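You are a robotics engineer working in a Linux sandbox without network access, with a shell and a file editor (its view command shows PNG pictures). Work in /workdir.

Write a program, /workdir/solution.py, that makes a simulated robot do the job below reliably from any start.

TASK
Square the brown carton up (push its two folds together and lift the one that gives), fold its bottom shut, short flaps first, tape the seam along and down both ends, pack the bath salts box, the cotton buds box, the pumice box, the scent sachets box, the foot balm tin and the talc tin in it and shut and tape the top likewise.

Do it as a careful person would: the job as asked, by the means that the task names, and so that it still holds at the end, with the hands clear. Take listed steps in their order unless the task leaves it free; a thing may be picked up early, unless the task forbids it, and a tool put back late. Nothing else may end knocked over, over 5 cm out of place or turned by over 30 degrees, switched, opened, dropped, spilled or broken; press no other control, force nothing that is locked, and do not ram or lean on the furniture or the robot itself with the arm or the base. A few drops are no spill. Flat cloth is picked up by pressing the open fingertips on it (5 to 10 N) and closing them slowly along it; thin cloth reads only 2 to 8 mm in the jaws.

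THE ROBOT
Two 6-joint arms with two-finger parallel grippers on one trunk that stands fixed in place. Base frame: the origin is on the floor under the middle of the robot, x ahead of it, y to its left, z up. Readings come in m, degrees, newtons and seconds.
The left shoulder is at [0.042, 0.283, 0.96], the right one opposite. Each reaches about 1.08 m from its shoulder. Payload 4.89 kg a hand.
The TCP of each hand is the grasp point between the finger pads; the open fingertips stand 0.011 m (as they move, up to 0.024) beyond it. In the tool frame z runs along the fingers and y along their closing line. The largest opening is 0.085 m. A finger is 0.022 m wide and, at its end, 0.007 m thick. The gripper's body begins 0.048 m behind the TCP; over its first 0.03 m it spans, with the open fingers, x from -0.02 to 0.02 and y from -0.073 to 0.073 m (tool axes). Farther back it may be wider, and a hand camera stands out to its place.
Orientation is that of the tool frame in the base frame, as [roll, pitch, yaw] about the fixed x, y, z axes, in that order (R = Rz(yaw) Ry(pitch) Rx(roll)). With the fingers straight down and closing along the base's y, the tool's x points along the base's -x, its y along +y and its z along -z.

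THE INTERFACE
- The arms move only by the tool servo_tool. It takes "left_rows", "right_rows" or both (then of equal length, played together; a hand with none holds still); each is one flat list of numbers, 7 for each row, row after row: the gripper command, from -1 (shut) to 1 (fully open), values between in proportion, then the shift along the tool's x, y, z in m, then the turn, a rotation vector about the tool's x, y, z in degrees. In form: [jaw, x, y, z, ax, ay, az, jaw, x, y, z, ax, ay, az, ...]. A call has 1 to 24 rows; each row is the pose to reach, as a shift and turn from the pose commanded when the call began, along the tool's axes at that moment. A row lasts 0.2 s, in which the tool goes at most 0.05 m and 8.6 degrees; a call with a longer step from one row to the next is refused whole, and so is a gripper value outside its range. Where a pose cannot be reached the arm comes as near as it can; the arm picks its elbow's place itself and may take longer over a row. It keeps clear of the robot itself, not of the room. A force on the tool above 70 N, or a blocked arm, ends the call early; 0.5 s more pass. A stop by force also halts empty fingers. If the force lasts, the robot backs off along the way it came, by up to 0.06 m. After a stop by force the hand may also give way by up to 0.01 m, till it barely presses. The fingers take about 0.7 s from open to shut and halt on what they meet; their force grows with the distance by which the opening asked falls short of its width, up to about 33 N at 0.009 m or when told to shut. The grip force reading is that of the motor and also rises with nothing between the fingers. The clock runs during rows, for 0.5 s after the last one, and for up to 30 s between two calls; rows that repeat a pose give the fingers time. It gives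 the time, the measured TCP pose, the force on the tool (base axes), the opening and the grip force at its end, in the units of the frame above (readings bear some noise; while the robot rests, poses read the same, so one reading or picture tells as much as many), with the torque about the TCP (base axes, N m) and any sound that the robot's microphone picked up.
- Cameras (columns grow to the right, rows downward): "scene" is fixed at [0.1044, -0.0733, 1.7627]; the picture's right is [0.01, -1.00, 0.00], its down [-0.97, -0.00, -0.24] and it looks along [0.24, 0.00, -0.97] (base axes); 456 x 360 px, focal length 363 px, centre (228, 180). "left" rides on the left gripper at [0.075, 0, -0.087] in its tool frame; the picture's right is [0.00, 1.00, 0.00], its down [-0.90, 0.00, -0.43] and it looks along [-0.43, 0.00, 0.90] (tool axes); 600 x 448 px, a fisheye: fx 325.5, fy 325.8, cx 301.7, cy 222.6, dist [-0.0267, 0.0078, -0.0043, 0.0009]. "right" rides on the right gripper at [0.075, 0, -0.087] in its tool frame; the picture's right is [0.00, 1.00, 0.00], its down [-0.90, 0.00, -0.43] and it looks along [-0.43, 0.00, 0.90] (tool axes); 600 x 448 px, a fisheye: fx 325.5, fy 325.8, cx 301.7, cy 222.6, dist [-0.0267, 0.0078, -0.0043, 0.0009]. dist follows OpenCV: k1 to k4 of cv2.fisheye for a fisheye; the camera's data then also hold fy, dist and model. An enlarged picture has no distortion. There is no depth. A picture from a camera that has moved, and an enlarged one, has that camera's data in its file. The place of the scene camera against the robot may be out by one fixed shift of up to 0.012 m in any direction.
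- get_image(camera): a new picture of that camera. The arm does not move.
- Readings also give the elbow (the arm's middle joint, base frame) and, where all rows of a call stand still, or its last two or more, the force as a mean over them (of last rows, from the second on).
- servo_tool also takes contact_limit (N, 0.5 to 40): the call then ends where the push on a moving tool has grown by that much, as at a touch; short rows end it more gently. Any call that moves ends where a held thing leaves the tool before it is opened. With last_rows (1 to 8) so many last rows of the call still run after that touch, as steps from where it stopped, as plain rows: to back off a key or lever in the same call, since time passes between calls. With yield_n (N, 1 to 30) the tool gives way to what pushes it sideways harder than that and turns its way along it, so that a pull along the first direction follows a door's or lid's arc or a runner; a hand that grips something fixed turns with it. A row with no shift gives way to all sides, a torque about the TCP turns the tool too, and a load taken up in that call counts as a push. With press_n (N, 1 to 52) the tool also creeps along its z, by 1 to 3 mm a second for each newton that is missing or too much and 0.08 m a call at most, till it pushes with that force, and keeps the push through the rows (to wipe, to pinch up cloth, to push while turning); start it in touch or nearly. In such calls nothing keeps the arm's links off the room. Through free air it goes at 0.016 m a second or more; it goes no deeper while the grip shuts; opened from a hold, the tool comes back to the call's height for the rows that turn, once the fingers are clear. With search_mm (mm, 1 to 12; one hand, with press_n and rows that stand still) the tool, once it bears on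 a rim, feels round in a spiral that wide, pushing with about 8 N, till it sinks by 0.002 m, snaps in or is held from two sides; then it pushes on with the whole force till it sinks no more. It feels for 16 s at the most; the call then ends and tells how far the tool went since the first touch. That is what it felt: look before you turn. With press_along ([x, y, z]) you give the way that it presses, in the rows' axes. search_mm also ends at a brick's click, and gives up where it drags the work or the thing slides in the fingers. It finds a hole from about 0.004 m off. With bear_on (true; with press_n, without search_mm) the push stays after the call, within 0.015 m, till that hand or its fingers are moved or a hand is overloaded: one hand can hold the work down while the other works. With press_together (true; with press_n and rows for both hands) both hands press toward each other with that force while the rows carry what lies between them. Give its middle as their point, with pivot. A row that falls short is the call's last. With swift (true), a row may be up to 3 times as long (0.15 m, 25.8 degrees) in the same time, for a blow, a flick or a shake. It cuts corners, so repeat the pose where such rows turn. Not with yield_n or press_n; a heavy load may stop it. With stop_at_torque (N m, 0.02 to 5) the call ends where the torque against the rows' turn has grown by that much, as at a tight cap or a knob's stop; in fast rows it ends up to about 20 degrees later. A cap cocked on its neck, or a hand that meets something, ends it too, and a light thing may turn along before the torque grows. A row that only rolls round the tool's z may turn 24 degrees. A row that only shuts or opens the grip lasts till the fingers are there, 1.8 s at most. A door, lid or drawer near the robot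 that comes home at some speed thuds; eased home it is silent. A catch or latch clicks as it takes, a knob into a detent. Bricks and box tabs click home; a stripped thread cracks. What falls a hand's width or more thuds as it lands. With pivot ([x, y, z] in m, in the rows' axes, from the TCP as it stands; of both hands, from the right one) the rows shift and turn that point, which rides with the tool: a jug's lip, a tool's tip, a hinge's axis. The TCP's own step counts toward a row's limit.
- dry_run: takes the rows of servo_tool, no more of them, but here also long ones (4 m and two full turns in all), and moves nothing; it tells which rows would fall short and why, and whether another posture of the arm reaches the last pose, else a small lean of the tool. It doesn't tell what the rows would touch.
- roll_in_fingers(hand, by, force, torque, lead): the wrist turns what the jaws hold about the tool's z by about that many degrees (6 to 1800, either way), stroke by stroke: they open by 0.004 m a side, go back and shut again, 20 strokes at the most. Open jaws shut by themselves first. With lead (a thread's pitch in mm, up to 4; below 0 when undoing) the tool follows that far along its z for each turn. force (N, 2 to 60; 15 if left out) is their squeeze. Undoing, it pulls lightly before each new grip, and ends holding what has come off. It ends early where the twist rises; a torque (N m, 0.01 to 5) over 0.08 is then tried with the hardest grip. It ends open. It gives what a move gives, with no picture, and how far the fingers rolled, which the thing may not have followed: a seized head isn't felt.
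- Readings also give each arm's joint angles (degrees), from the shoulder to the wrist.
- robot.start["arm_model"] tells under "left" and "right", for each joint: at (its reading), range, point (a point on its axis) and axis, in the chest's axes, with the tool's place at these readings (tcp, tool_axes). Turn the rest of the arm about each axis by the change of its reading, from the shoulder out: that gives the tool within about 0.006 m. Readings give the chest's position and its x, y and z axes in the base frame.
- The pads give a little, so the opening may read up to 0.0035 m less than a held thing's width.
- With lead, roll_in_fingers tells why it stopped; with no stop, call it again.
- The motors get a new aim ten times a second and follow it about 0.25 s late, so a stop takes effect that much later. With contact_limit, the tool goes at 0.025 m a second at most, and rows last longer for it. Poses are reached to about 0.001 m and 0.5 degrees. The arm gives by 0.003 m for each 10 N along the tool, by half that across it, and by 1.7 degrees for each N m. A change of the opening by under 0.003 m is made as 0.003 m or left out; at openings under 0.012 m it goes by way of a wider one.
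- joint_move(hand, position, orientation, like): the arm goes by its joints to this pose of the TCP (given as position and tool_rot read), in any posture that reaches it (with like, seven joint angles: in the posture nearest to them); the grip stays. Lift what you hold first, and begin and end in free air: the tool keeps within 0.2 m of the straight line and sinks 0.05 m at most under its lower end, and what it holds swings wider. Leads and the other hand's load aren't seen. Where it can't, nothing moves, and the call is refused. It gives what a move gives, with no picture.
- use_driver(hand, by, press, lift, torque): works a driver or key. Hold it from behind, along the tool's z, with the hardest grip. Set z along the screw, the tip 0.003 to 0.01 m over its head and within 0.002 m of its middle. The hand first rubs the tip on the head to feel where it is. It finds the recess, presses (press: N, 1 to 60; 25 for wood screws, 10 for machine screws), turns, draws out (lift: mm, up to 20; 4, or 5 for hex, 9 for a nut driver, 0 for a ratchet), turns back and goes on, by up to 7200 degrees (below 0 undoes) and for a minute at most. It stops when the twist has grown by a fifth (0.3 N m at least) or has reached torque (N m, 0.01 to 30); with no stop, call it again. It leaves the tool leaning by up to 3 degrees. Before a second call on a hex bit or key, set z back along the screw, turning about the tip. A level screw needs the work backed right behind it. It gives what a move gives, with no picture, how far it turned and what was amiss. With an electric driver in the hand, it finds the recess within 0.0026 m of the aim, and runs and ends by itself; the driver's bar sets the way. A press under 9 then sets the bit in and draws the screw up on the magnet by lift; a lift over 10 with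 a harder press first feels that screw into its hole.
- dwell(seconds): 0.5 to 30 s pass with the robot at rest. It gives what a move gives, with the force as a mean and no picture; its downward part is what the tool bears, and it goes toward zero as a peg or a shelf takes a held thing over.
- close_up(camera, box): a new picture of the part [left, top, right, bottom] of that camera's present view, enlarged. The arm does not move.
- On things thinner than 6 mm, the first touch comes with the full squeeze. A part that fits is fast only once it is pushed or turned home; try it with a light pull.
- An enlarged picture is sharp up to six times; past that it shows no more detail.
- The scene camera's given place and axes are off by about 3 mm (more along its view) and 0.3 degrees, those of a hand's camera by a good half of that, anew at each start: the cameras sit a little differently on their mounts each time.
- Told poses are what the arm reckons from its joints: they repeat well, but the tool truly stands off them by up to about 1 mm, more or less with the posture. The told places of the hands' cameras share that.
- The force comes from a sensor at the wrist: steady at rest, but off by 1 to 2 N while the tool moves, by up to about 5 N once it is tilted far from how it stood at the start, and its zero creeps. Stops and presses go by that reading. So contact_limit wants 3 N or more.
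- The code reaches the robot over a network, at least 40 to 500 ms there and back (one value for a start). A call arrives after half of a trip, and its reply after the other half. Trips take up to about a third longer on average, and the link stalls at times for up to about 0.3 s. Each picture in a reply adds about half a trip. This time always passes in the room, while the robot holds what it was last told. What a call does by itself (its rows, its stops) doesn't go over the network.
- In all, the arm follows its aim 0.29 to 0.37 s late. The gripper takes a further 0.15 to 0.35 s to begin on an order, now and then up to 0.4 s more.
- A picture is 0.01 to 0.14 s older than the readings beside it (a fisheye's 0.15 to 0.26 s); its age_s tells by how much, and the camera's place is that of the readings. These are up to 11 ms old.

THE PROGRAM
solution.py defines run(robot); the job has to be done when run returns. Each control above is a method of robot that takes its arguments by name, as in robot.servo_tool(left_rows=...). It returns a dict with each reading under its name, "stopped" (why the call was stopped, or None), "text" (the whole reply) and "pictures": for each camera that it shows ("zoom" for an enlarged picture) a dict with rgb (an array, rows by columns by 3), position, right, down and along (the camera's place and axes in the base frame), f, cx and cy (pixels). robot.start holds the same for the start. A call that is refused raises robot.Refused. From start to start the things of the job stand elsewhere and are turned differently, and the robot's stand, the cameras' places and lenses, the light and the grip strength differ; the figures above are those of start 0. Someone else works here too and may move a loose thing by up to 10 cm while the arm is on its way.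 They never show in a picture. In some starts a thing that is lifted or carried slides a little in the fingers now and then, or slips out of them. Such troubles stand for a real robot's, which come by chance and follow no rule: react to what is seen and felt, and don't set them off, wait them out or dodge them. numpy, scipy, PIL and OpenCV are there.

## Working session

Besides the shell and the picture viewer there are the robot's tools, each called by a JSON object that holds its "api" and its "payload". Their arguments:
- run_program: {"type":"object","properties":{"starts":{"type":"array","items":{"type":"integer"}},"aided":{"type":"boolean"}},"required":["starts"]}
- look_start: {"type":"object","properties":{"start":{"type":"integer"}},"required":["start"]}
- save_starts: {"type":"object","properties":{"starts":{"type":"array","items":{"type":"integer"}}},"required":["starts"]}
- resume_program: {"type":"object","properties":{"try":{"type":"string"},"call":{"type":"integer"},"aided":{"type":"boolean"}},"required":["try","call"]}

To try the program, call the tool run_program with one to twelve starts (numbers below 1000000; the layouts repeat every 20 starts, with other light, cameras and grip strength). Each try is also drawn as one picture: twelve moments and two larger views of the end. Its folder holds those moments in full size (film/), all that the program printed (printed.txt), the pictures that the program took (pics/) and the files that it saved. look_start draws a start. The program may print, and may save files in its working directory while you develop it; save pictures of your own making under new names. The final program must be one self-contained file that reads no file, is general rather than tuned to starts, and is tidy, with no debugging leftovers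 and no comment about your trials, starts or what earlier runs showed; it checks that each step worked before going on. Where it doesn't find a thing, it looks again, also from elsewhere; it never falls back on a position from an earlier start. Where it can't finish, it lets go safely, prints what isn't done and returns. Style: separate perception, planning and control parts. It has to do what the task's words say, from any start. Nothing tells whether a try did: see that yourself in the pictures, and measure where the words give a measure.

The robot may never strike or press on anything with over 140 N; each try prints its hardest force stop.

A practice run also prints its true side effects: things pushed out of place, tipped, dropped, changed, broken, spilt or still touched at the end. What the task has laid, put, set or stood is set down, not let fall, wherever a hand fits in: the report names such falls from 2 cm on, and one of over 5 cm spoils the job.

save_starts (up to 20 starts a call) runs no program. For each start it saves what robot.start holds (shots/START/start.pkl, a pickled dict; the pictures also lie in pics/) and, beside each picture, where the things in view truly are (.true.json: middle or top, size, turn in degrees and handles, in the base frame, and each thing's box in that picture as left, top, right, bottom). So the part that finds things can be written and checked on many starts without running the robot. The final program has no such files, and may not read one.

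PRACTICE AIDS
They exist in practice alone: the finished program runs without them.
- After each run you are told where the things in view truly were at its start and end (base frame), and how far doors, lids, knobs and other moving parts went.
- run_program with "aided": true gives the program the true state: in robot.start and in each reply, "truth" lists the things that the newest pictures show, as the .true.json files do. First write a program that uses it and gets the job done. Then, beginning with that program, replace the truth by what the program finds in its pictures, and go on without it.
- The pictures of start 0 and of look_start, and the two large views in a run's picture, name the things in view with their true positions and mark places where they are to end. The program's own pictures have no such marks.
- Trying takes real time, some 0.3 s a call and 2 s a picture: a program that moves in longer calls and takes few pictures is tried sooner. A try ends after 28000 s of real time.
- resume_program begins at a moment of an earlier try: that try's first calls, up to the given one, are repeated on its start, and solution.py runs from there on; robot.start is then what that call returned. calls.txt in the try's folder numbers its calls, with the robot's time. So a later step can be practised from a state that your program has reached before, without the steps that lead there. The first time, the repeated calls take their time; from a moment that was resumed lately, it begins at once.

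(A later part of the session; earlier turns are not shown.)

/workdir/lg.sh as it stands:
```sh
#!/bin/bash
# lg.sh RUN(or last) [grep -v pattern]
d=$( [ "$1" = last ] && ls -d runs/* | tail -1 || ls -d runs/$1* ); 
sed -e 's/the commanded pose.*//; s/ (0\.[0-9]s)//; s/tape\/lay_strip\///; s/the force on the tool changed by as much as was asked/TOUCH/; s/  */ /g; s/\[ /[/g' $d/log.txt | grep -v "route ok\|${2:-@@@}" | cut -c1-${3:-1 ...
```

{"api": "run_program", "payload": {"starts": [49,55,58,59,44,45,46,47,50,51,52,43], "aided": false}}

```text
start 49: the program ran to its end; ended at 1205 s after 445 calls; force stops 0; side effects: none; picture: runs/050_start49/film.png
truly, at the start (base frame, m): bath salts box middle [0.593, -0.14, 0.766], turned -94.0 degrees; brown carton inside top [0.4, 0.31, 0.826], turned -90.0 degrees; cotton buds box middle [0.553, 0.015, 0.764], turned 14.0 degrees; pumice box middle [0.503, -0.125, 0.762], turned 130.0 degrees; scent sachets box middle [0.457, 0.002, 0.763], turned -81.0 degrees; foot balm tin middle [0.368, -0.151, 0.763], turned 144.0 degrees; talc tin middle [0.296, -0.069, 0.767], turned -173.0 degrees; brown carton left wall middle [0.445, 0.345, 0.756], turned to 2.0 degrees (shut 90.0, open 0.0); brown carton left bottom flap middle [0.36, 0.345, 0.756], turned to 0.0 degrees (shut 90.0, open 0.0); red tape gun middle [0.457, 0.572, 0.777], turned -2.0 degrees; brown carton left top flap middle [0.53, 0.345, 0.756], turned to 0.0 degrees (shut 90.0, open 0.0); brown carton front bottom flap middle [0.356, 0.31, 0.75], turned to 0.0 degrees (shut 90.0, open 0.0); carton leaflet middle [0.763, 0.105, 0.873], turned -97.0 degrees; brown carton front top flap middle [0.534, 0.31, 0.75], turned to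 0.0 degrees (shut 90.0, open 0.0); packing board middle [0.455, 0.245, 0.744], turned -90.0 degrees; brown carton back top flap middle [0.534, 0.16, 0.759], turned to 0.0 degrees (shut 90.0, open 0.0)
truly, at the end (base frame, m): brown carton middle [0.524, 0.089, 0.8], turned -120.0 degrees
truly, parts that move: brown carton left wall turns from 90 (shut) to 0 (open) degrees: 2 at the start, 2 to 126.9 on the way, 89.4 at the end; brown carton left bottom flap turns from 90 (shut) to 0 (open) degrees: 0 at the start, 0 to 143.3 on the way, 89.7 at the end; brown carton left top flap turns from 90 (shut) to 0 (open) degrees: 0 at the start, 0 to 109.4 on the way, 89.9 at the end; brown carton front bottom flap turns from 90 (shut) to 0 (open) degrees: 0 at the start, 0 to 90.3 on the way, 90 at the end; brown carton front top flap turns from 90 (shut) to 0 (open) degrees: 0 at the start, -2 to 90.3 on the way, 90.3 at the end; brown carton back top flap turns from 90 (shut) to 0 (open) degrees: 0 at the start, 0 to 90.3 on the way, 90.2 at the end; brown carton right wall turns from 90 (shut) to 0 (open) degrees: 2 at the start, 2 to 126.9 on the way, 89.4 at the end; brown carton right bottom flap turns from 90 (shut) to 0 (open) degrees: -0 at the start, -0 to 136.6 on the way, 89.7 at the end

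start 55: the program ran to its end; ended at 1171 s after 471 calls; force stops 0; side effects: none; picture: runs/050_start55/film.png
truly, at the start (base frame, m): bath salts box middle [0.316, -0.203, 0.766], turned 95.0 degrees; brown carton inside top [0.4, 0.11, 0.826], turned -90.0 degrees; cotton buds box middle [0.594, -0.311, 0.764], turned 116.0 degrees; pumice box middle [0.434, -0.359, 0.762], turned -158.0 degrees; scent sachets box middle [0.46, -0.217, 0.763], turned -90.0 degrees; foot balm tin middle [0.3, -0.351, 0.763], turned 150.0 degrees; talc tin middle [0.393, -0.258, 0.767], turned 65.0 degrees; brown carton left top flap middle [0.53, 0.145, 0.756], turned to 0.0 degrees (shut 90.0, open 0.0); brown carton front top flap middle [0.534, 0.11, 0.75], turned to 0.0 degrees (shut 90.0, open 0.0); carton leaflet middle [0.76, -0.065, 0.873], turned -94.0 degrees; brown carton left wall middle [0.445, 0.145, 0.756], turned to 2.0 degrees (shut 90.0, open 0.0); red tape gun middle [0.456, 0.372, 0.777], turned -2.0 degrees; brown carton back top flap middle [0.534, -0.04, 0.759], turned to 0.0 degrees (shut 90.0, open 0.0); packing board middle [0.455, 0.045, 0.744], turned -90.0 degrees; brown carton right top flap middle [0.53, -0.075, 0.752], turned to -0.0 degrees (shut 90.0, open 0.0); brown carton left bottom flap middle [0.36, 0.145, 0.756], turned to 0.0 degrees (shut 90.0, open 0.0)
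truly, at the end (base frame, m): brown carton middle [0.502, 0.104, 0.8], turned -111.0 degrees
truly, parts that move: brown carton left top flap turns from 90 (shut) to 0 (open) degrees: 0 at the start, 0 to 108.4 on the way, 89.9 at the end; brown carton front top flap turns from 90 (shut) to 0 (open) degrees: 0 at the start, 0 to 90.3 on the way, 90.2 at the end; brown carton left wall turns from 90 (shut) to 0 (open) degrees: 2 at the start, 2 to 126.9 on the way, 87.5 at the end; brown carton back top flap turns from 90 (shut) to 0 (open) degrees: 0 at the start, -1 to 90.3 on the way, 90.2 at the end; brown carton right top flap turns from 90 (shut) to 0 (open) degrees: -0 at the start, -0 to 108.3 on the way, 89.9 at the end; brown carton left bottom flap turns from 90 (shut) to 0 (open) degrees: 0 at the start, 0 to 140.5 on the way, 89.7 at the end; brown carton right wall turns from 90 (shut) to 0 (open) degrees: 2 at the start, 2 to 126.9 on the way, 87.5 at the end; brown carton front bottom flap turns from 90 (shut) to 0 (open) degrees: 0 at the start, 0 to 90.3 on the way, 90 at the end

start 58: the program ran to its end; ended at 1068 s after 423 calls; force stops 0; side effects: none; picture: runs/050_start58/film.png
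truly, at the start (base frame, m): bath salts box middle [0.568, -0.317, 0.766], turned 114.0 degrees; brown carton inside top [0.39, 0.106, 0.826], turned -90.0 degrees; cotton buds box middle [0.571, -0.223, 0.764], turned 168.0 degrees; pumice box middle [0.418, -0.344, 0.762], turned 86.0 degrees; scent sachets box middle [0.447, -0.222, 0.763], turned -90.0 degrees; foot balm tin middle [0.378, -0.263, 0.763], turned -21.0 degrees; talc tin middle [0.284, -0.227, 0.767], turned 139.0 degrees; brown carton left top flap middle [0.519, 0.14, 0.756], turned to 0.0 degrees (shut 90.0, open 0.0); brown carton front top flap middle [0.523, 0.105, 0.75], turned to 0.0 degrees (shut 90.0, open 0.0); carton leaflet middle [0.767, -0.093, 0.873], turned -85.0 degrees; brown carton back top flap middle [0.522, -0.045, 0.759], turned to 0.0 degrees (shut 90.0, open 0.0); brown carton left wall middle [0.434, 0.141, 0.756], turned to 2.0 degrees (shut 90.0, open 0.0); packing board middle [0.444, 0.04, 0.744], turned -90.0 degrees; brown carton right top flap middle [0.518, -0.08, 0.752], turned to -0.0 degrees (shut 90.0, open 0.0); brown carton back wall middle [0.433, -0.044, 0.759], turned to 178.0 degrees (shut 90.0, open 0.0); red tape gun middle [0.447, 0.367, 0.777], turned -2.0 degrees
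truly, at the end (base frame, m): brown carton middle [0.484, 0.096, 0.8], turned -111.0 degrees
truly, parts that move: brown carton left top flap turns from 90 (shut) to 0 (open) degrees: 0 at the start, 0 to 109.4 on the way, 89.9 at the end; brown carton front top flap turns from 90 (shut) to 0 (open) degrees: 0 at the start, 0 to 90.3 on the way, 90.2 at the end; brown carton back top flap turns from 90 (shut) to 0 (open) degrees: 0 at the start, -1.8 to 90.3 on the way, 90.2 at the end; brown carton left wall turns from 90 (shut) to 0 (open) degrees: 2 at the start, 2 to 126.9 on the way, 89.6 at the end; brown carton right top flap turns from 90 (shut) to 0 (open) degrees: -0 at the start, -0 to 107.9 on the way, 89.9 at the end; brown carton back wall turns from 90 (shut) to 0 (open) degrees: 178 at the start, 53.1 to 178 on the way, 90.4 at the end; brown carton left bottom flap turns from 90 (shut) to 0 (open) degrees: 0 at the start, 0 to 140.2 on the way, 89.7 at the end; brown carton front bottom flap turns from 90 (shut) to 0 (open) degrees: 0 at the start, -0.5 to 90.3 on the way, 90 at the end

start 59: the program ran to its end; ended at 1038 s after 426 calls; force stops 0; side effects: none; picture: runs/050_start59/film.png
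truly, at the start (base frame, m): bath salts box middle [0.51, -0.275, 0.766], turned -90.0 degrees; brown carton inside top [0.35, 0.16, 0.826], turned -90.0 degrees; cotton buds box middle [0.51, -0.163, 0.764], turned -90.0 degrees; pumice box middle [0.41, -0.275, 0.762], turned -90.0 degrees; scent sachets box middle [0.41, -0.167, 0.763], turned -90.0 degrees; foot balm tin middle [0.248, -0.246, 0.763], turned -33.0 degrees; talc tin middle [0.316, -0.146, 0.767], turned 169.0 degrees; brown carton left top flap middle [0.48, 0.195, 0.756], turned to 0.0 degrees (shut 90.0, open 0.0); brown carton front top flap middle [0.484, 0.16, 0.75], turned to 0.0 degrees (shut 90.0, open 0.0); carton leaflet middle [0.708, -0.06, 0.873], turned -87.0 degrees; brown carton left wall middle [0.395, 0.195, 0.756], turned to 2.0 degrees (shut 90.0, open 0.0); red tape gun middle [0.407, 0.422, 0.777], turned -2.0 degrees; brown carton right top flap middle [0.48, -0.025, 0.752], turned to -0.0 degrees (shut 90.0, open 0.0); packing board middle [0.405, 0.095, 0.744], turned -90.0 degrees; brown carton right wall middle [0.395, -0.025, 0.752], turned to 2.0 degrees (shut 90.0, open 0.0); brown carton back top flap middle [0.484, 0.01, 0.759], turned to 0.0 degrees (shut 90.0, open 0.0)
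truly, at the end (base frame, m): brown carton middle [0.51, 0.112, 0.8], turned -112.0 degrees
truly, parts that move: brown carton left top flap turns from 90 (shut) to 0 (open) degrees: 0 at the start, 0 to 108.7 on the way, 89.9 at the end; brown carton front top flap turns from 90 (shut) to 0 (open) degrees: 0 at the start, -0.4 to 90.3 on the way, 90.2 at the end; brown carton left wall turns from 90 (shut) to 0 (open) degrees: 2 at the start, 2 to 127.6 on the way, 87.5 at the end; brown carton right top flap turns from 90 (shut) to 0 (open) degrees: -0 at the start, -0 to 108.3 on the way, 89.9 at the end; brown carton right wall turns from 90 (shut) to 0 (open) degrees: 2 at the start, 2 to 127.6 on the way, 87.5 at the end; brown carton back top flap turns from 90 (shut) to 0 (open) degrees: 0 at the start, -0.7 to 90.3 on the way, 90.2 at the end; brown carton left bottom flap turns from 90 (shut) to 0 (open) degrees: 0 at the start, 0 to 141.9 on the way, 89.7 at the end; brown carton front bottom flap turns from 90 (shut) to 0 (open) degrees: 0 at the start, -0.1 to 90.3 on the way, 90 at the end

start 44: the program ran to its end; ended at 1014 s after 424 calls; force stops 0; side effects: none; picture: runs/050_start44/film.png
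truly, at the start (base frame, m): brown carton middle [0.545, 0.26, 0.75], turned -90.0 degrees; bath salts box middle [0.421, -0.182, 0.766], turned -122.0 degrees; brown carton inside top [0.5, 0.26, 0.826], turned -90.0 degrees; cotton buds box middle [0.66, -0.063, 0.764], turned -90.0 degrees; pumice box middle [0.752, -0.21, 0.759], turned 4.0 degrees; scent sachets box middle [0.575, -0.073, 0.763], turned -54.0 degrees; foot balm tin middle [0.536, -0.159, 0.763], turned 0.0 degrees; talc tin middle [0.421, -0.085, 0.767], turned -34.0 degrees; red tape gun middle [0.557, 0.522, 0.777], turned -2.0 degrees; brown carton right wall middle [0.545, 0.075, 0.752], turned to 2.0 degrees (shut 90.0, open 0.0); brown carton right bottom flap middle [0.46, 0.075, 0.752], turned to -0.0 degrees (shut 90.0, open 0.0); brown carton right top flap middle [0.63, 0.075, 0.752], turned to -0.0 degrees (shut 90.0, open 0.0); brown carton back wall middle [0.545, 0.11, 0.759], turned to 178.0 degrees (shut 90.0, open 0.0); brown carton left top flap middle [0.63, 0.295, 0.756], turned to 0.0 degrees (shut 90.0, open 0.0); brown carton back bottom flap middle [0.456, 0.11, 0.759], turned to 0.0 degrees (shut 90.0, open 0.0); brown carton back top flap middle [0.634, 0.11, 0.759], turned to 0.0 degrees (shut 90.0, open 0.0)
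truly, at the end (base frame, m): brown carton middle [0.563, 0.168, 0.8], turned -113.0 degrees
truly, parts that move: brown carton right wall turns from 90 (shut) to 0 (open) degrees: 2 at the start, 2 to 127.6 on the way, 88 at the end; brown carton right bottom flap turns from 90 (shut) to 0 (open) degrees: -0 at the start, -0 to 140.5 on the way, 89.8 at the end; brown carton right top flap turns from 90 (shut) to 0 (open) degrees: -0 at the start, -0 to 108.2 on the way, 89.9 at the end; brown carton back wall turns from 90 (shut) to 0 (open) degrees: 178 at the start, 52.4 to 178 on the way, 92 at the end; brown carton left top flap turns from 90 (shut) to 0 (open) degrees: 0 at the start, 0 to 110.4 on the way, 89.9 at the end; brown carton back bottom flap turns from 90 (shut) to 0 (open) degrees: 0 at the start, 0 to 90.3 on the way, 90 at the end; brown carton back top flap turns from 90 (shut) to 0 (open) degrees: 0 at the start, -0.6 to 90.3 on the way, 90.2 at the end; brown carton left wall turns from 90 (shut) to 0 (open) degrees: 2 at the start, 2 to 127.6 on the way, 88 at the end

start 45: the program ran to its end; ended at 1088 s after 437 calls; force stops 0; side effects: none; picture: runs/050_start45/film.png
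truly, at the start (base frame, m): bath salts box middle [0.525, -0.189, 0.766], turned -170.0 degrees; brown carton inside top [0.4, 0.255, 0.826], turned -90.0 degrees; cotton buds box middle [0.557, -0.069, 0.764], turned -90.0 degrees; pumice box middle [0.43, -0.219, 0.762], turned 6.0 degrees; scent sachets box middle [0.437, -0.064, 0.763], turned 82.0 degrees; foot balm tin middle [0.399, -0.153, 0.763], turned 80.0 degrees; talc tin middle [0.367, -0.079, 0.767], turned -113.0 degrees; brown carton left top flap middle [0.53, 0.289, 0.756], turned to 0.0 degrees (shut 90.0, open 0.0); brown carton front top flap middle [0.533, 0.254, 0.75], turned to 0.0 degrees (shut 90.0, open 0.0); brown carton left wall middle [0.445, 0.29, 0.756], turned to 2.0 degrees (shut 90.0, open 0.0); red tape gun middle [0.458, 0.516, 0.777], turned -2.0 degrees; carton leaflet middle [0.771, 0.047, 0.873], turned -97.0 degrees; brown carton right top flap middle [0.528, 0.069, 0.752], turned to -0.0 degrees (shut 90.0, open 0.0); packing board middle [0.454, 0.189, 0.744], turned -90.0 degrees; brown carton back top flap middle [0.532, 0.104, 0.759], turned to 0.0 degrees (shut 90.0, open 0.0); brown carton left bottom flap middle [0.36, 0.29, 0.756], turned to 0.0 degrees (shut 90.0, open 0.0)
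truly, at the end (base frame, m): brown carton middle [0.551, 0.114, 0.8], turned -121.0 degrees
truly, parts that move: brown carton left top flap turns from 90 (shut) to 0 (open) degrees: 0 at the start, 0 to 107.7 on the way, 89.9 at the end; brown carton front top flap turns from 90 (shut) to 0 (open) degrees: 0 at the start, -0.1 to 90.3 on the way, 90.3 at the end; brown carton left wall turns from 90 (shut) to 0 (open) degrees: 2 at the start, 2 to 127 on the way, 87.9 at the end; brown carton right top flap turns from 90 (shut) to 0 (open) degrees: -0 at the start, -0 to 107 on the way, 89.9 at the end; brown carton back top flap turns from 90 (shut) to 0 (open) degrees: 0 at the start, -0.6 to 90.3 on the way, 90.2 at the end; brown carton left bottom flap turns from 90 (shut) to 0 (open) degrees: 0 at the start, 0 to 140.2 on the way, 89.7 at the end; brown carton right wall turns from 90 (shut) to 0 (open) degrees: 2 at the start, 2 to 127 on the way, 87.9 at the end; brown carton right bottom flap turns from 90 (shut) to 0 (open) degrees: -0 at the start, -0 to 139.7 on the way, 89.7 at the end

start 46: the program ran to its end; ended at 208 s after 70 calls; force stops 0; side effects: none; picture: runs/050_start46/film.png
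truly, at the start (base frame, m): bath salts box middle [0.469, -0.231, 0.766], turned -136.0 degrees; brown carton inside top [0.672, 0.185, 0.826], turned -136.0 degrees; cotton buds box middle [0.528, -0.156, 0.764], turned 157.0 degrees; pumice box middle [0.409, -0.111, 0.762], turned 133.0 degrees; scent sachets box middle [0.477, -0.084, 0.763], turned -136.0 degrees; foot balm tin middle [0.301, -0.061, 0.763], turned -108.0 degrees; talc tin middle [0.43, 0.003, 0.767], turned 89.0 degrees; carton leaflet middle [0.776, -0.24, 0.873], turned -136.0 degrees; brown carton left bottom flap middle [0.669, 0.239, 0.756], turned to 0.0 degrees (shut 90.0, open 0.0); brown carton right top flap middle [0.628, -0.036, 0.752], turned to -0.0 degrees (shut 90.0, open 0.0); brown carton front bottom flap middle [0.641, 0.217, 0.75], turned to 0.0 degrees (shut 90.0, open 0.0); brown carton back top flap middle [0.656, -0.015, 0.759], turned to 0.0 degrees (shut 90.0, open 0.0); brown carton right wall middle [0.569, 0.025, 0.752], turned to 2.0 degrees (shut 90.0, open 0.0); brown carton left wall middle [0.728, 0.178, 0.756], turned to 2.0 degrees (shut 90.0, open 0.0); brown carton back wall middle [0.595, 0.049, 0.759], turned to 178.0 degrees (shut 90.0, open 0.0); red tape gun middle [0.899, 0.326, 0.777], turned -48.0 degrees
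truly, at the end (base frame, m): bath salts box middle [0.469, -0.231, 0.766], turned -136.0 degrees; brown carton inside top [0.732, 0.264, 0.826], turned -135.0 degrees; cotton buds box middle [0.528, -0.156, 0.764], turned 157.0 degrees; pumice box middle [0.409, -0.111, 0.762], turned 133.0 degrees; scent sachets box middle [0.477, -0.084, 0.763], turned -136.0 degrees; foot balm tin middle [0.301, -0.061, 0.763], turned -108.0 degrees; talc tin middle [0.43, 0.003, 0.767], turned 89.0 degrees
truly, parts that move: brown carton left bottom flap turns from 90 (shut) to 0 (open) degrees: 0 at the start, 0 to 2 on the way, 1.5 at the end; brown carton right top flap turns from 90 (shut) to 0 (open) degrees: -0 at the start, -0 to -0 on the way, -0 at the end; brown carton front bottom flap turns from 90 (shut) to 0 (open) degrees: 0 at the start, 0 to 0 on the way, 0 at the end; brown carton back top flap turns from 90 (shut) to 0 (open) degrees: 0 at the start, 0 to 0 on the way, 0 at the end; brown carton right wall turns from 90 (shut) to 0 (open) degrees: 2 at the start, 2 to 65.5 on the way, 45.5 at the end; brown carton left wall turns from 90 (shut) to 0 (open) degrees: 2 at the start, 2 to 126.9 on the way, 45.5 at the end; brown carton back wall turns from 90 (shut) to 0 (open) degrees: 178 at the start, 53.1 to 178 on the way, 134.5 at the end; brown carton left top flap turns from 90 (shut) to 0 (open) degrees: 0 at the start, 0 to 0 on the way, 0 at the end
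Stopped: there is no room to turn the carton, or it does not stay turned. Not done: turn its bottom up; fold the bottom's short flaps; fold the bottom's long flaps; tape the bottom; put the tape gun back; turn the carton upright; pack the goods; fold the top's short flaps; fold the top's long flaps; tape the top.
Not packed: bath salts box, cotton buds box, pumice box, scent sachets box, foot balm tin, talc tin.

start 47: the program ran to its end; ended at 1171 s after 469 calls; force stops 0; side effects: none; picture: runs/050_start47/film.png
truly, at the start (base frame, m): bath salts box middle [0.609, -0.262, 0.766], turned -36.0 degrees; brown carton inside top [0.821, 0.183, 0.826], turned -135.0 degrees; cotton buds box middle [0.721, -0.166, 0.764], turned -162.0 degrees; pumice box middle [0.555, -0.166, 0.762], turned -135.0 degrees; scent sachets box middle [0.62, -0.104, 0.763], turned 43.0 degrees; foot balm tin middle [0.452, -0.105, 0.763], turned -150.0 degrees; talc tin middle [0.514, -0.025, 0.767], turned -125.0 degrees; brown carton back bottom flap middle [0.683, 0.109, 0.759], turned to 0.0 degrees (shut 90.0, open 0.0); brown carton right bottom flap middle [0.661, 0.081, 0.752], turned to -0.0 degrees (shut 90.0, open 0.0); brown carton front bottom flap middle [0.789, 0.215, 0.75], turned to 0.0 degrees (shut 90.0, open 0.0); brown carton right wall middle [0.721, 0.021, 0.752], turned to 2.0 degrees (shut 90.0, open 0.0); brown carton left bottom flap middle [0.817, 0.237, 0.756], turned to 0.0 degrees (shut 90.0, open 0.0); brown carton right top flap middle [0.781, -0.039, 0.752], turned to -0.0 degrees (shut 90.0, open 0.0); brown carton back wall middle [0.746, 0.046, 0.759], turned to 178.0 degrees (shut 90.0, open 0.0); brown carton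 back top flap middle [0.809, -0.017, 0.759], turned to 0.0 degrees (shut 90.0, open 0.0); carton leaflet middle [0.898, -0.279, 0.873], turned -136.0 degrees
truly, at the end (base frame, m): brown carton middle [0.761, -0.02, 0.8], turned -136.0 degrees
truly, parts that move: brown carton back bottom flap turns from 90 (shut) to 0 (open) degrees: 0 at the start, -0.3 to 90.3 on the way, 90 at the end; brown carton right bottom flap turns from 90 (shut) to 0 (open) degrees: -0 at the start, -0 to 142.3 on the way, 89.7 at the end; brown carton front bottom flap turns from 90 (shut) to 0 (open) degrees: 0 at the start, 0 to 90.3 on the way, 90 at the end; brown carton right wall turns from 90 (shut) to 0 (open) degrees: 2 at the start, 2 to 89.6 on the way, 89 at the end; brown carton left bottom flap turns from 90 (shut) to 0 (open) degrees: 0 at the start, 0 to 138 on the way, 89.7 at the end; brown carton right top flap turns from 90 (shut) to 0 (open) degrees: -0 at the start, -0 to 108.2 on the way, 89.9 at the end; brown carton back wall turns from 90 (shut) to 0 (open) degrees: 178 at the start, 52.9 to 178 on the way, 91 at the end; brown carton back top flap turns from 90 (shut) to 0 (open) degrees: 0 at the start, 0 to 90.3 on the way, 90.2 at the end

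start 50: the program ran to its end; ended at 1087 s after 450 calls; force stops 0; side effects: none; picture: runs/050_start50/film.png
truly, at the start (base frame, m): bath salts box middle [0.474, -0.216, 0.766], turned -43.0 degrees; brown carton inside top [0.674, 0.177, 0.826], turned -135.0 degrees; cotton buds box middle [0.556, -0.163, 0.764], turned -135.0 degrees; pumice box middle [0.406, -0.171, 0.762], turned -135.0 degrees; scent sachets box middle [0.489, -0.104, 0.763], turned -135.0 degrees; foot balm tin middle [0.348, -0.113, 0.763], turned -65.0 degrees; talc tin middle [0.367, -0.025, 0.767], turned -127.0 degrees; brown carton back bottom flap middle [0.536, 0.104, 0.759], turned to 0.0 degrees (shut 90.0, open 0.0); carton leaflet middle [0.794, -0.25, 0.873], turned -132.0 degrees; brown carton front bottom flap middle [0.643, 0.209, 0.75], turned to 0.0 degrees (shut 90.0, open 0.0); brown carton left bottom flap middle [0.67, 0.231, 0.756], turned to 0.0 degrees (shut 90.0, open 0.0); brown carton right bottom flap middle [0.514, 0.076, 0.752], turned to -0.0 degrees (shut 90.0, open 0.0); brown carton back wall middle [0.598, 0.04, 0.759], turned to 178.0 degrees (shut 90.0, open 0.0); packing board middle [0.666, 0.093, 0.744], turned -135.0 degrees; brown carton left wall middle [0.73, 0.17, 0.756], turned to 2.0 degrees (shut 90.0, open 0.0); brown carton right top flap middle [0.633, -0.045, 0.752], turned to -0.0 degrees (shut 90.0, open 0.0)
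truly, at the end (base frame, m): brown carton middle [0.722, 0.041, 0.8], turned -128.0 degrees
truly, parts that move: brown carton back bottom flap turns from 90 (shut) to 0 (open) degrees: 0 at the start, 0 to 90.3 on the way, 90 at the end; brown carton front bottom flap turns from 90 (shut) to 0 (open) degrees: 0 at the start, 0 to 90.3 on the way, 90 at the end; brown carton left bottom flap turns from 90 (shut) to 0 (open) degrees: 0 at the start, 0 to 140.2 on the way, 89.7 at the end; brown carton right bottom flap turns from 90 (shut) to 0 (open) degrees: -0 at the start, -0 to 138.9 on the way, 89.7 at the end; brown carton back wall turns from 90 (shut) to 0 (open) degrees: 178 at the start, 52.4 to 178 on the way, 91.6 at the end; brown carton left wall turns from 90 (shut) to 0 (open) degrees: 2 at the start, 2 to 127.6 on the way, 88.4 at the end; brown carton right top flap turns from 90 (shut) to 0 (open) degrees: -0 at the start, -0 to 108.9 on the way, 90 at the end; brown carton right wall turns from 90 (shut) to 0 (open) degrees: 2 at the start, 2 to 90.4 on the way, 88.4 at the end

start 51: the program ran to its end; ended at 1274 s after 488 calls; force stops 0; side effects: none; picture: runs/050_start51/film.png
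truly, at the start (base frame, m): bath salts box middle [0.611, -0.182, 0.766], turned -90.0 degrees; brown carton inside top [0.448, 0.252, 0.826], turned -90.0 degrees; cotton buds box middle [0.642, -0.088, 0.764], turned -172.0 degrees; pumice box middle [0.544, -0.204, 0.762], turned 79.0 degrees; scent sachets box middle [0.51, -0.075, 0.763], turned -90.0 degrees; foot balm tin middle [0.439, -0.196, 0.763], turned -57.0 degrees; talc tin middle [0.415, -0.046, 0.767], turned 51.0 degrees; brown carton left top flap middle [0.578, 0.288, 0.756], turned to 0.0 degrees (shut 90.0, open 0.0); brown carton left wall middle [0.493, 0.287, 0.756], turned to 2.0 degrees (shut 90.0, open 0.0); brown carton front top flap middle [0.582, 0.253, 0.75], turned to 0.0 degrees (shut 90.0, open 0.0); brown carton left bottom flap middle [0.408, 0.287, 0.756], turned to 0.0 degrees (shut 90.0, open 0.0); packing board middle [0.503, 0.187, 0.744], turned -90.0 degrees; red tape gun middle [0.503, 0.514, 0.777], turned -2.0 degrees; brown carton front bottom flap middle [0.404, 0.252, 0.75], turned to 0.0 degrees (shut 90.0, open 0.0); brown carton back top flap middle [0.583, 0.103, 0.759], turned to 0.0 degrees (shut 90.0, open 0.0); brown carton back wall middle [0.494, 0.102, 0.759], turned to 178.0 degrees (shut 90.0, open 0.0)
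truly, at the end (base frame, m): brown carton middle [0.544, 0.113, 0.8], turned -120.0 degrees
truly, parts that move: brown carton left top flap turns from 90 (shut) to 0 (open) degrees: 0 at the start, 0 to 109 on the way, 89.9 at the end; brown carton left wall turns from 90 (shut) to 0 (open) degrees: 2 at the start, 2 to 127.2 on the way, 87.6 at the end; brown carton front top flap turns from 90 (shut) to 0 (open) degrees: 0 at the start, -0.2 to 90.3 on the way, 90.2 at the end; brown carton left bottom flap turns from 90 (shut) to 0 (open) degrees: 0 at the start, 0 to 138.4 on the way, 89.7 at the end; brown carton front bottom flap turns from 90 (shut) to 0 (open) degrees: 0 at the start, -0.1 to 90.3 on the way, 90 at the end; brown carton back top flap turns from 90 (shut) to 0 (open) degrees: 0 at the start, -0.9 to 90.3 on the way, 90.2 at the end; brown carton back wall turns from 90 (shut) to 0 (open) degrees: 178 at the start, 52.8 to 178 on the way, 92.4 at the end; brown carton right top flap turns from 90 (shut) to 0 (open) degrees: -0 at the start, -0 to 109.3 on the way, 89.9 at the end

start 52: the program ran to its end; ended at 1343 s after 456 calls; force stops 0; side effects: none; picture: runs/050_start52/film.png
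truly, at the start (base frame, m): bath salts box middle [0.492, -0.158, 0.766], turned 6.0 degrees; brown carton inside top [0.35, 0.26, 0.826], turned -90.0 degrees; cotton buds box middle [0.542, -0.045, 0.764], turned 117.0 degrees; pumice box middle [0.41, -0.175, 0.762], turned -90.0 degrees; scent sachets box middle [0.431, -0.065, 0.763], turned -176.0 degrees; foot balm tin middle [0.26, -0.204, 0.763], turned -101.0 degrees; talc tin middle [0.266, -0.063, 0.767], turned 35.0 degrees; carton leaflet middle [0.736, 0.058, 0.873], turned -88.0 degrees; brown carton left top flap middle [0.48, 0.295, 0.756], turned to 0.0 degrees (shut 90.0, open 0.0); brown carton front top flap middle [0.484, 0.26, 0.75], turned to 0.0 degrees (shut 90.0, open 0.0); brown carton right top flap middle [0.48, 0.075, 0.752], turned to -0.0 degrees (shut 90.0, open 0.0); red tape gun middle [0.407, 0.522, 0.777], turned -2.0 degrees; brown carton left wall middle [0.395, 0.295, 0.756], turned to 2.0 degrees (shut 90.0, open 0.0); brown carton back top flap middle [0.484, 0.11, 0.759], turned to 0.0 degrees (shut 90.0, open 0.0); brown carton right wall middle [0.395, 0.075, 0.752], turned to 2.0 degrees (shut 90.0, open 0.0); packing board middle [0.405, 0.195, 0.744], turned -90.0 degrees
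truly, at the end (base frame, m): brown carton middle [0.504, 0.079, 0.8], turned -120.0 degrees
truly, parts that move: brown carton left top flap turns from 90 (shut) to 0 (open) degrees: 0 at the start, 0 to 108.6 on the way, 89.9 at the end; brown carton front top flap turns from 90 (shut) to 0 (open) degrees: 0 at the start, -3.9 to 90.3 on the way, 90.2 at the end; brown carton right top flap turns from 90 (shut) to 0 (open) degrees: -0 at the start, -0 to 107.7 on the way, 89.9 at the end; brown carton left wall turns from 90 (shut) to 0 (open) degrees: 2 at the start, 2 to 127.6 on the way, 89.1 at the end; brown carton back top flap turns from 90 (shut) to 0 (open) degrees: 0 at the start, 0 to 90.3 on the way, 90.2 at the end; brown carton right wall turns from 90 (shut) to 0 (open) degrees: 2 at the start, 2 to 127.6 on the way, 89.1 at the end; brown carton left bottom flap turns from 90 (shut) to 0 (open) degrees: 0 at the start, 0 to 137 on the way, 89.7 at the end; brown carton front bottom flap turns from 90 (shut) to 0 (open) degrees: 0 at the start, 0 to 90.3 on the way, 90 at the end

start 43: the program ran to its end; ended at 1087 s after 433 calls; force stops 0; side effects: none; picture: runs/050_start43/film.png
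truly, at the start (base frame, m): brown carton middle [0.434, 0.177, 0.75], turned 78.0 degrees; bath salts box middle [0.449, -0.197, 0.766], turned 78.0 degrees; brown carton inside top [0.478, 0.168, 0.826], turned 78.0 degrees; cotton buds box middle [0.56, -0.063, 0.764], turned -90.0 degrees; pumice box middle [0.364, -0.115, 0.762], turned 131.0 degrees; scent sachets box middle [0.447, -0.004, 0.763], turned 41.0 degrees; foot balm tin middle [0.356, -0.213, 0.763], turned 165.0 degrees; talc tin middle [0.34, -0.031, 0.767], turned -25.0 degrees; brown carton back bottom flap middle [0.552, 0.305, 0.759], turned to 0.0 degrees (shut 90.0, open 0.0); brown carton back wall middle [0.465, 0.324, 0.759], turned to 178.0 degrees (shut 90.0, open 0.0); carton leaflet middle [0.751, -0.001, 0.873], turned -88.0 degrees; brown carton front bottom flap middle [0.521, 0.158, 0.75], turned to 0.0 degrees (shut 90.0, open 0.0); brown carton back top flap middle [0.379, 0.342, 0.759], turned to 0.0 degrees (shut 90.0, open 0.0); packing board middle [0.455, 0.195, 0.744], turned -90.0 degrees; brown carton left bottom flap middle [0.51, 0.125, 0.756], turned to 0.0 degrees (shut 90.0, open 0.0); red tape gun middle [0.457, 0.522, 0.777], turned -2.0 degrees
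truly, at the end (base frame, m): brown carton middle [0.385, 0.157, 0.8], turned 59.0 degrees
truly, parts that move: brown carton back bottom flap turns from 90 (shut) to 0 (open) degrees: 0 at the start, 0 to 90.3 on the way, 90 at the end; brown carton back wall turns from 90 (shut) to 0 (open) degrees: 178 at the start, 53.1 to 178 on the way, 91.7 at the end; brown carton front bottom flap turns from 90 (shut) to 0 (open) degrees: 0 at the start, 0 to 90.3 on the way, 90 at the end; brown carton back top flap turns from 90 (shut) to 0 (open) degrees: 0 at the start, -0.3 to 90.3 on the way, 90.2 at the end; brown carton left bottom flap turns from 90 (shut) to 0 (open) degrees: 0 at the start, 0 to 140.6 on the way, 89.7 at the end; brown carton right wall turns from 90 (shut) to 0 (open) degrees: 2 at the start, 2 to 90.1 on the way, 88.3 at the end; brown carton right top flap turns from 90 (shut) to 0 (open) degrees: -0 at the start, -0 to 108.7 on the way, 89.9 at the end; brown carton left top flap turns from 90 (shut) to 0 (open) degrees: 0 at the start, 0 to 107.3 on the way, 89.9 at the end
```

```bash
cd /workdir; grep -H "SETBACK\|tape_seen" runs/050_*/log.txt | cut -c10-220; ./lg.sh 050_start46 "zzzz" 230 | head -90
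```

```text
start43/log.txt:158 413 tape_seen [1.0, 1.0, 1.0] (0.0s)
start43/log.txt:428 1070 tape_seen [1.0, 1.0, 1.0] (0.0s)
start44/log.txt:164 419 tape_seen [1.0, 1.0, 1.0] (0.0s)
start44/log.txt:418 997 tape_seen [1.0, 1.0, 1.0] (0.0s)
start45/log.txt:156 402 tape_seen [1.0, 1.0, 1.0] (0.0s)
start45/log.txt:215 550 SETBACK <run_path>.Setback: something is in the way at the cotton buds box ['pack_one', 'take_good']
start45/log.txt:432 1072 tape_seen [1.0, 1.0, 1.0] (0.0s)
start46/log.txt:59 169 SETBACK <run_path>.Setback: there is no room to turn the carton, or it does not stay turned ['<lambda>', 'turn']
start46/log.txt:62 178 SETBACK <run_path>.Setback: there is no room to turn the carton, or it does not stay turned ['<lambda>', 'turn']
start46/log.txt:65 186 SETBACK <run_path>.Setback: there is no room to turn the carton, or it does not stay turned ['<lambda>', 'turn']
start46/log.txt:68 194 SETBACK <run_path>.Setback: there is no room to turn the carton, or it does not stay turned ['<lambda>', 'turn']
start47/log.txt:172 464 SETBACK <run_path>.Setback: the arms do not follow their route ['tape', 'locate_carton', 'look', 'travel']
start47/log.txt:182 476 tape_seen [1.0, 1.0, 1.0] (0.0s)
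start47/log.txt:463 1152 tape_seen [1.0, 1.0, 1.0] (0.0s)
start49/log.txt:172 481 tape_seen [1.0, 1.0, 1.0] (0.0s)
start49/log.txt:440 1188 tape_seen [1.0, 1.0, 1.0] (0.0s)
start50/log.txt:155 393 tape_seen [1.0, 1.0, 1.0] (0.0s)
start50/log.txt:234 578 SETBACK <run_path>.Setback: stopped in row 5 (left hand): the held thing left the tool; the commanded pose is now the measured one ['pack_one', 'take_good', 'play', 'play']
start50/log.txt:289 700 SETBACK <run_path>.Setback: stopped in row 9 (left hand): the held thing left the tool; the commanded pose is now the measured one ['pack_one', 'approach', 'travel', 'follow', 'follow', '
start50/log.txt:444 1067 tape_seen [1.0, 1.0, 1.0] (0.0s)
start51/log.txt:151 419 tape_seen [1.0, 1.0, 1.0] (0.0s)
start51/log.txt:214 598 SETBACK <run_path>.Setback: stopped in row 14 (right hand): the held thing left the tool; the commanded pose is now the measured one ['pack_one', 'approach', 'travel', 'follow', 'follow',
start51/log.txt:318 836 SETBACK <run_path>.Setback: stopped in row 5 (right hand): the held thing left the tool; the commanded pose is now the measured one ['pack_one', 'take_good', 'play', 'play']
start51/log.txt:464 1214 tape_seen [1.0, 1.0, 1.0] (0.0s)
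start52/log.txt:180 551 tape_seen [1.0, 1.0, 1.0] (0.0s)
start52/log.txt:451 1324 tape_seen [1.0, 1.0, 1.0] (0.0s)
start55/log.txt:156 392 tape_seen [1.0, 1.0, 1.0] (0.0s)
start55/log.txt:197 505 SETBACK <run_path>.Setback: the bath salts box is not in the fingers ['pack_one', 'take_good']
start55/log.txt:466 1155 tape_seen [1.0, 1.0, 1.0] (0.0s)
start58/log.txt:164 427 tape_seen [1.0, 1.0, 1.0] (0.0s)
start58/log.txt:418 1052 tape_seen [1.0, 1.0, 1.0] (0.0s)
start59/log.txt:152 387 tape_seen [1.0, 1.0, 1.0] (0.0s)
start59/log.txt:195 491 SETBACK <run_path>.Setback: something is in the way at the bath salts box ['pack_one', 'take_good']
start59/log.txt:420 1020 tape_seen [1.0, 1.0, 1.0] (0.0s)
0 0 === STEP 0
1 1 survey/survey l z1120 e0.4 F[0.3 0.4 0.2] T[-0.7 0.5 0.1] o85.0 g0 r z1120 e0.4 F[0.4 -0.2 -0.5] T[0.4 0.5 0. ] o85.0 g0
9 16 search sup 0.82 merit 6.07 up 1.00 flat carton [647.7 102.3] 44.3
9 16 search sup 0.74 merit 2.32 up 1.00 tape gun [894.3 326.1] -49.1 (2.4s)
9 16 search sup 0.96 merit 1.47 up 1.00 bath salts box [470.1 -232.4] 44.6
9 16 search sup 0.95 merit 1.37 up 1.00 cotton buds box [529.5 -156. ] -22.6
9 16 search sup 0.90 merit 1.06 up 1.00 pumice box [409. -112.] 132.8
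9 16 search sup 0.90 merit 0.98 up 1.00 scent sachets box [478.1 -84.8] 44.0
9 16 search sup 0.95 merit 0.80 up 1.00 foot balm tin [300.5 -61.5] -1.6
9 16 search sup 0.94 merit 0.67 up 1.00 talc tin [428.8 3.2] -1.6
9 16 === STEP 1
12 27 near sup 0.75 flat carton [645.3 101.6] 44.6
12 27 search sup 0.75 merit 3.48 up 1.00 flat carton [645.2 101.6] 44.7
15 38 square/drag l z785 e0.5 F[-0.1 0. 0.2] T[0.1 -0.1 0.2] o51.3 g0
16 40 MSG stopped in row 4 (left hand): TOUCH; 
16 40 square/drag l z781 e0.0 F[0.2 0.4 0.9] T[-0.2 0.4 0.2] o51.3 g0
17 44 square/drag bear z781 F[-1.2 1.1 7.1] T[0.2 1.2 0.3]
18 46 square/drag l z781 e1.8 F[-3. -2.1 8.7] T[-0.9 0.6 0.1] o51.6 g2
19 49 square/drag/back_off l z817 e4.0 F[0.3 0.3 -0.3] T[-0.5 0.3 -0.1] o56.4 g0
24 62 near sup 0.84 flat carton [664.8 111.1] 44.1
24 62 search sup 0.87 merit 4.21 up 1.00 flat carton [664.8 111. ] 44.1
26 74 square l z770 e0.1 F[0.3 0.2 0.2] T[-0.1 0.5 0.1] o51.3 g0 r z771 e1.0 F[0.1 -0.6 0.4] T[0.8 0.2 0.2] o51.3 g0
27 74 near sup 0.98 flat carton [661.3 115. ] 43.8
28 77 square l z771 e3.8 F[5.8 6.2 -0.6] T[0.7 -1. -1.1] o51.3 g0 r z770 e2.6 F[-6.2 -6.8 0. ] T[-0.2 0.2 0.1] o51.3 g0
31 94 square l z780 e0.5 F[2. 1.2 -0.1] T[0.1 0.6 0.7] o51.3 g0 r z909 e1.5 F[-0.4 -1.4 3.7] T[0.6 1.1 -0.1] o51.3 g0
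32 99 square l z930 e0.6 F[0.5 0.2 -0.2] T[-0.1 0.7 0.1] o51.3 g0 r z967 e0.9 F[0.1 -0.2 -0.1] T[0.5 0.1 -0.1] o51.3 g0
35 102 find_carton sup 0.72 merit 2.03 [694.1 147.7] yaw 223.5 skew 23.2 roll -90 [0 0] [0 0] moved [-4.5 4. ] | 
35 102 === STEP 2
35 102 plan_carry 87 [569.2 137.6] -136 roll -180 [[45, 28, 1, 1], [45, 48, -1, -1]] (8.2s)
39 131 turn/carry/come_beside l z829 e0.5 F[4.9 0.5 -2.4] T[-3.7 3. -3.4] o55.1 g0 r z824 e0.6 F[-1. -3. -0.5] T[2. -2.4 1.2] o55.1 g0
42 131 find_carton sup 0.31 merit -0.11 [682. 143.1] yaw 224.8 skew 22.0 roll -90 [0 0] [0 0] moved [-12. -4.6] | 
43 136 turn/carry l z837 e12.4 F[22.7 21.5 8.5] T[3.8 1.8 -13.2] o58.1 g3 r z823 e11.3 F[-18.4 -27.3 0.4] T[6.4 -7.4 -8.1] o57.2 g8
44 137 turn/carry l z836 e10.6 F[14.5 18.2 9.5] T[3.2 2.7 -12.4] o58.1 g3 r z823 e8.8 F[-14.1 -23.7 0.1] T[5.8 -5.9 -6.6] o56.7 g6
45 139 turn/carry l z836 e9.7 F[10.6 15.9 10. ] T[2.9 3.9 -11.2] o58.1 g3 r z823 e7.8 F[-11.7 -20.5 -0.8] T[5.1 -4.8 -5.5] o56.4 g5
46 144 turn/carry l z889 e0.5 F[2.2 -3.4 2.5] T[3.4 -0.7 -1.9] o55.1 g0 r z884 e0.7 F[1.1 -2.1 -0.6] T[2.9 -1.6 1.6] o55.1 g0
47 146 turn/carry l z883 e0.3 F[2.7 -3.1 2.7] T[2.6 -0.8 -1.2] o55.1 g0 r z878 e0.8 F[0.9 -2. -0.5] T[2.7 -1.9 1.4] o55.1 g0
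48 148 turn/carry l z883 e0.7 F[3.1 -3.5 1.7] T[3.3 -0.1 -2. ] o55.1 g0 r z878 e0.7 F[0.8 -1.6 -0.3] T[2.3 -1.8 1. ] o55.1 g0
49 149 turn/carry l z933 e0.6 F[2.4 -2.8 1.8] T[2.8 -0.9 -1.3] o55.1 g0 r z928 e0.9 F[1. -1.5 -0.9] T[2.9 -1.8 1. ] o55.1 g0
52 154 find_carton sup 0.18 merit -1.24 [527. 96.9] yaw -135.1 skew 40.7 roll -180 [0 0] [0 0] moved [-42.2 -40.7] | 
52 154 find_carton sup 0.54 merit 1.25 [728.5 198. ] yaw 225.6 skew 39.3 roll -90 [0 0] [0 0] moved [34.5 50.3] | 
56 162 find_carton sup 0.19 merit -0.71 [678.5 195.2] yaw -121.7 skew 12.4 roll -180 [0 0] [0 0] moved [109.3 57.6] | 
56 162 find_carton sup 0.58 merit 2.18 [694.8 163.2] yaw 225.6 skew 12.2 roll -90 [0 0] [0 0] moved [0.7 15.5] | 
59 169 find_carton sup 0.30 merit -0.17 [688.5 154.6] yaw -103.8 skew 31.5 roll -180 [0 0] [0 0] moved [119.2 16.9] | 
59 169 find_carton sup 0.78 merit 2.36 [729.3 194.7] yaw 225.3 skew 44.9 roll -90 [0 0] [0 0] moved [35.3 47. ] | 
59 169 plan_carry None
59 169 plan_carry None
59 169 plan_carry None
59 169 plan_carry None
59 169 plan_carry None
59 169 plan_carry None
59 169 SETBACK <run_path>.Setback: there is no room to turn the carton, or it does not stay turned ['<lambda>', 'turn']
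62 178 find_carton sup 0.79 merit 2.58 [729.3 194.2] yaw 225.5 skew 45.1 roll -90 [0 0] [0 0] moved [-0. -0.5] | 
62 178 search sup 0.35 merit 0.02 up 1.00 bath salts box [506.2 -146.1] 118.4
62 178 plan_carry None
62 178 plan_carry None
62 178 plan_carry None
62 178 plan_carry None
62 178 plan_carry None
62 178 plan_carry None
62 178 plan_carry None
62 178 plan_carry None
62 178 SETBACK <run_path>.Setback: there is no room to turn the carton, or it does not stay turned ['<lambda>', 'turn']
65 186 find_carton sup 0.75 merit 2.37 [729.2 194.4] yaw 225.5 skew 45.2 roll -90 [0 0] [0 0] moved [-0.1 0.2] | 
65 186 search sup 0.11 merit -0.20 up 1.00 bath salts box [1113.9 236.5] 143.5
65 186 plan_carry None
65 186 plan_carry None
65 186 plan_carry None
65 186 plan_carry None
65 186 plan_carry None
65 186 plan_carry None
65 186 plan_carry None
65 186 plan_carry None
65 186 SETBACK <run_path>.Setback: there is no room to turn the carton, or it does not stay turned ['<lambda>', 'turn']
68 194 find_carton sup 0.75 merit 2.34 [729.1 194.2] yaw 225.5 skew 45.1 roll -90 [0 0] [0 0] moved [-0.1 -0.1] | 
68 194 search sup 0.28 merit -0.06 up 1.00 bath salts box [1117.5 232.2] 93.1
68 194 plan_carry None
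68 194 plan_carry None
68 194 plan_carry None
68 194 plan_carry None
68 194 plan_carry None
68 194 plan_carry None
68 194 plan_carry None
68 194 plan_carry None
68 194 SETBACK <run_path>.Setback: there is no room to turn the carton, or it does not stay turned ['<lambda>', 'turn']
68 194 === STEP 3
```

View /workdir/runs/050_start46/film.png

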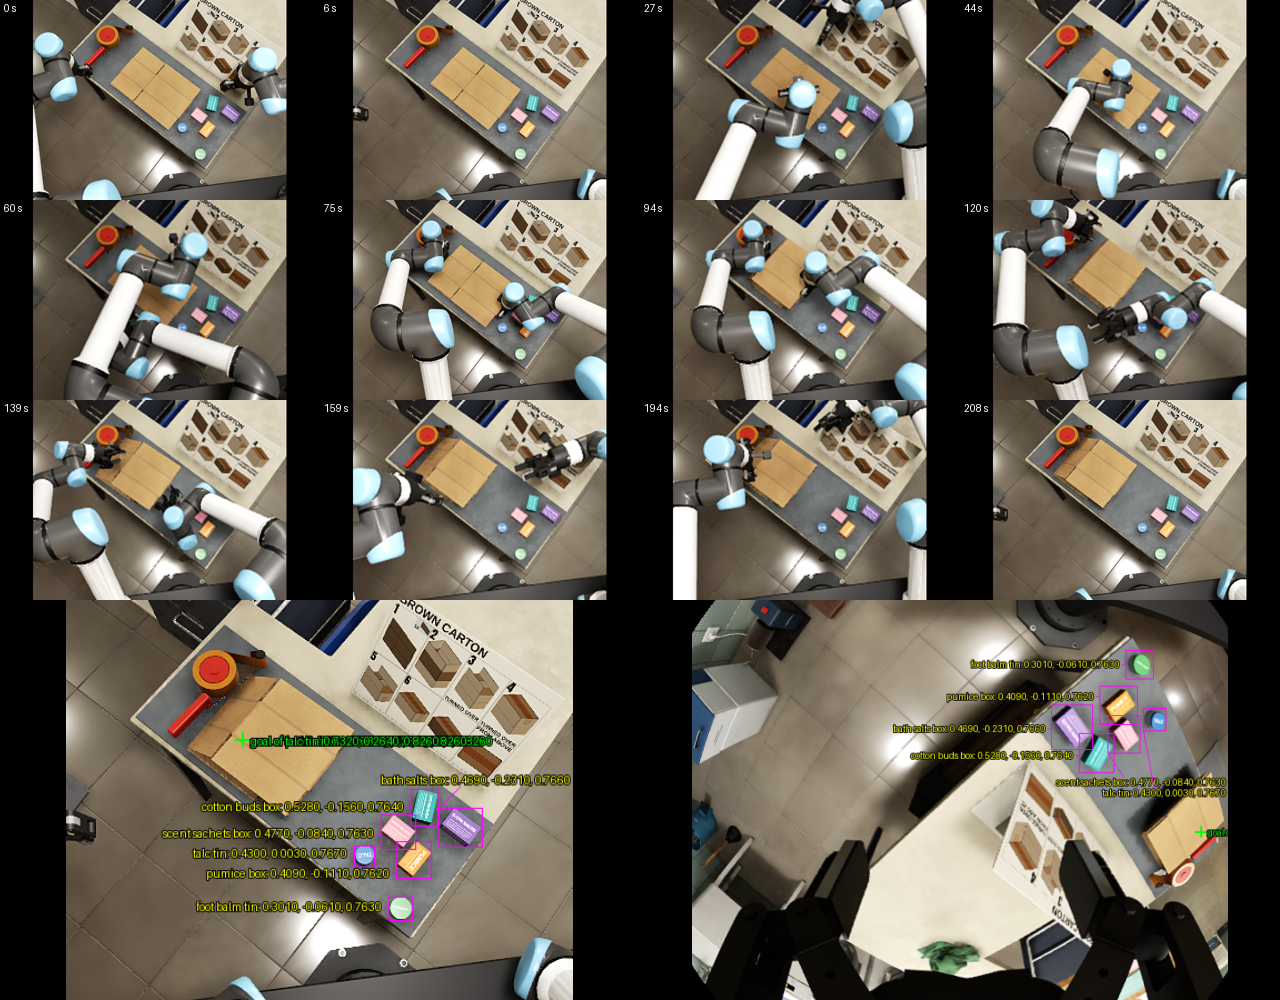

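```bash
cd /workdir && ls runs/050_start46 runs/050_start46/film runs/050_start46/pics | head -90; cat tmp/g3.py; sed -n 30,50p runs/050_start46/calls.txt | cut -c1-200
```

```text
runs/050_start46:
calls.txt
film
film.png
log.txt
pics
printed.txt
solution.py
state1.pkl
state2.pkl
state3.pkl
v0003.pkl
v0005.pkl
v0006.pkl
v0008.pkl
v0009.pkl
v0011.pkl
v0012.pkl
v0023.pkl
v0024.pkl
v0027.pkl
v0034.pkl
v0035.pkl
v0040.pkl
v0041.pkl
v0042.pkl
v0051.pkl
v0052.pkl
v0055.pkl
v0056.pkl
v0058.pkl
v0059.pkl
v0061.pkl
v0062.pkl
v0064.pkl
v0065.pkl
v0067.pkl
v0068.pkl

runs/050_start46/film:
00_0s.png
01_6s.png
02_27s.png
03_44s.png
04_60s.png
05_75s.png
06_94s.png
07_120s.png
08_139s.png
09_159s.png
10_194s.png
11_208s.png

runs/050_start46/pics:
000_left.json
000_left.png
000_right.json
000_right.png
000_scene.json
000_scene.png
004_scene.json
004_scene.png
007_left.json
007_left.png
008_right.json
008_right.png
011_left.json
011_left.png
012_right.json
012_right.png
015_left.json
015_left.png
016_right.json
016_right.png
032_left.json
032_left.png
033_right.json
033_right.png
037_scene.json
037_scene.png
048_left.json
048_left.png
049_right.json
049_right.png
056_scene.json
056_scene.png
057_left.json
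057_left.png
058_right.json
058_right.png
import sys,pickle,numpy as np,cv2
fs=sys.argv[1:]
ims=[]
for f in fs:
    d=pickle.load(open('runs/'+f+'.pkl','rb')); im=np.ascontiguousarray(d['picture']['rgb'][:,:,::-1])
    cv2.putText(im,f,(5,15),0,0.5,(0,255,255),1); ims.append(im)
while len(ims)%3: ims.append(0*ims[0])
cv2.imwrite('tmp/m2.png',np.vstack([np.hstack(ims[i:i+3]) for i in range(0,len(ims),3)]))
30 88.6 s servo_tool
31 94.3 s servo_tool
32 99.0 s servo_tool
33 102.1 s servo_tool
34 102.5 s get_image
35 103.1 s get_image
36 119.8 s servo_tool
37 124.8 s servo_tool
38 127.2 s servo_tool
39 130.8 s servo_tool
40 131.3 s get_image
41 131.9 s get_image
42 132.6 s get_image
43 135.7 s servo_tool
44 137.3 s servo_tool
45 138.9 s servo_tool
46 143.9 s servo_tool
47 145.5 s servo_tool
48 147.6 s servo_tool
49 149.0 s servo_tool
50 153.7 s servo_tool
```

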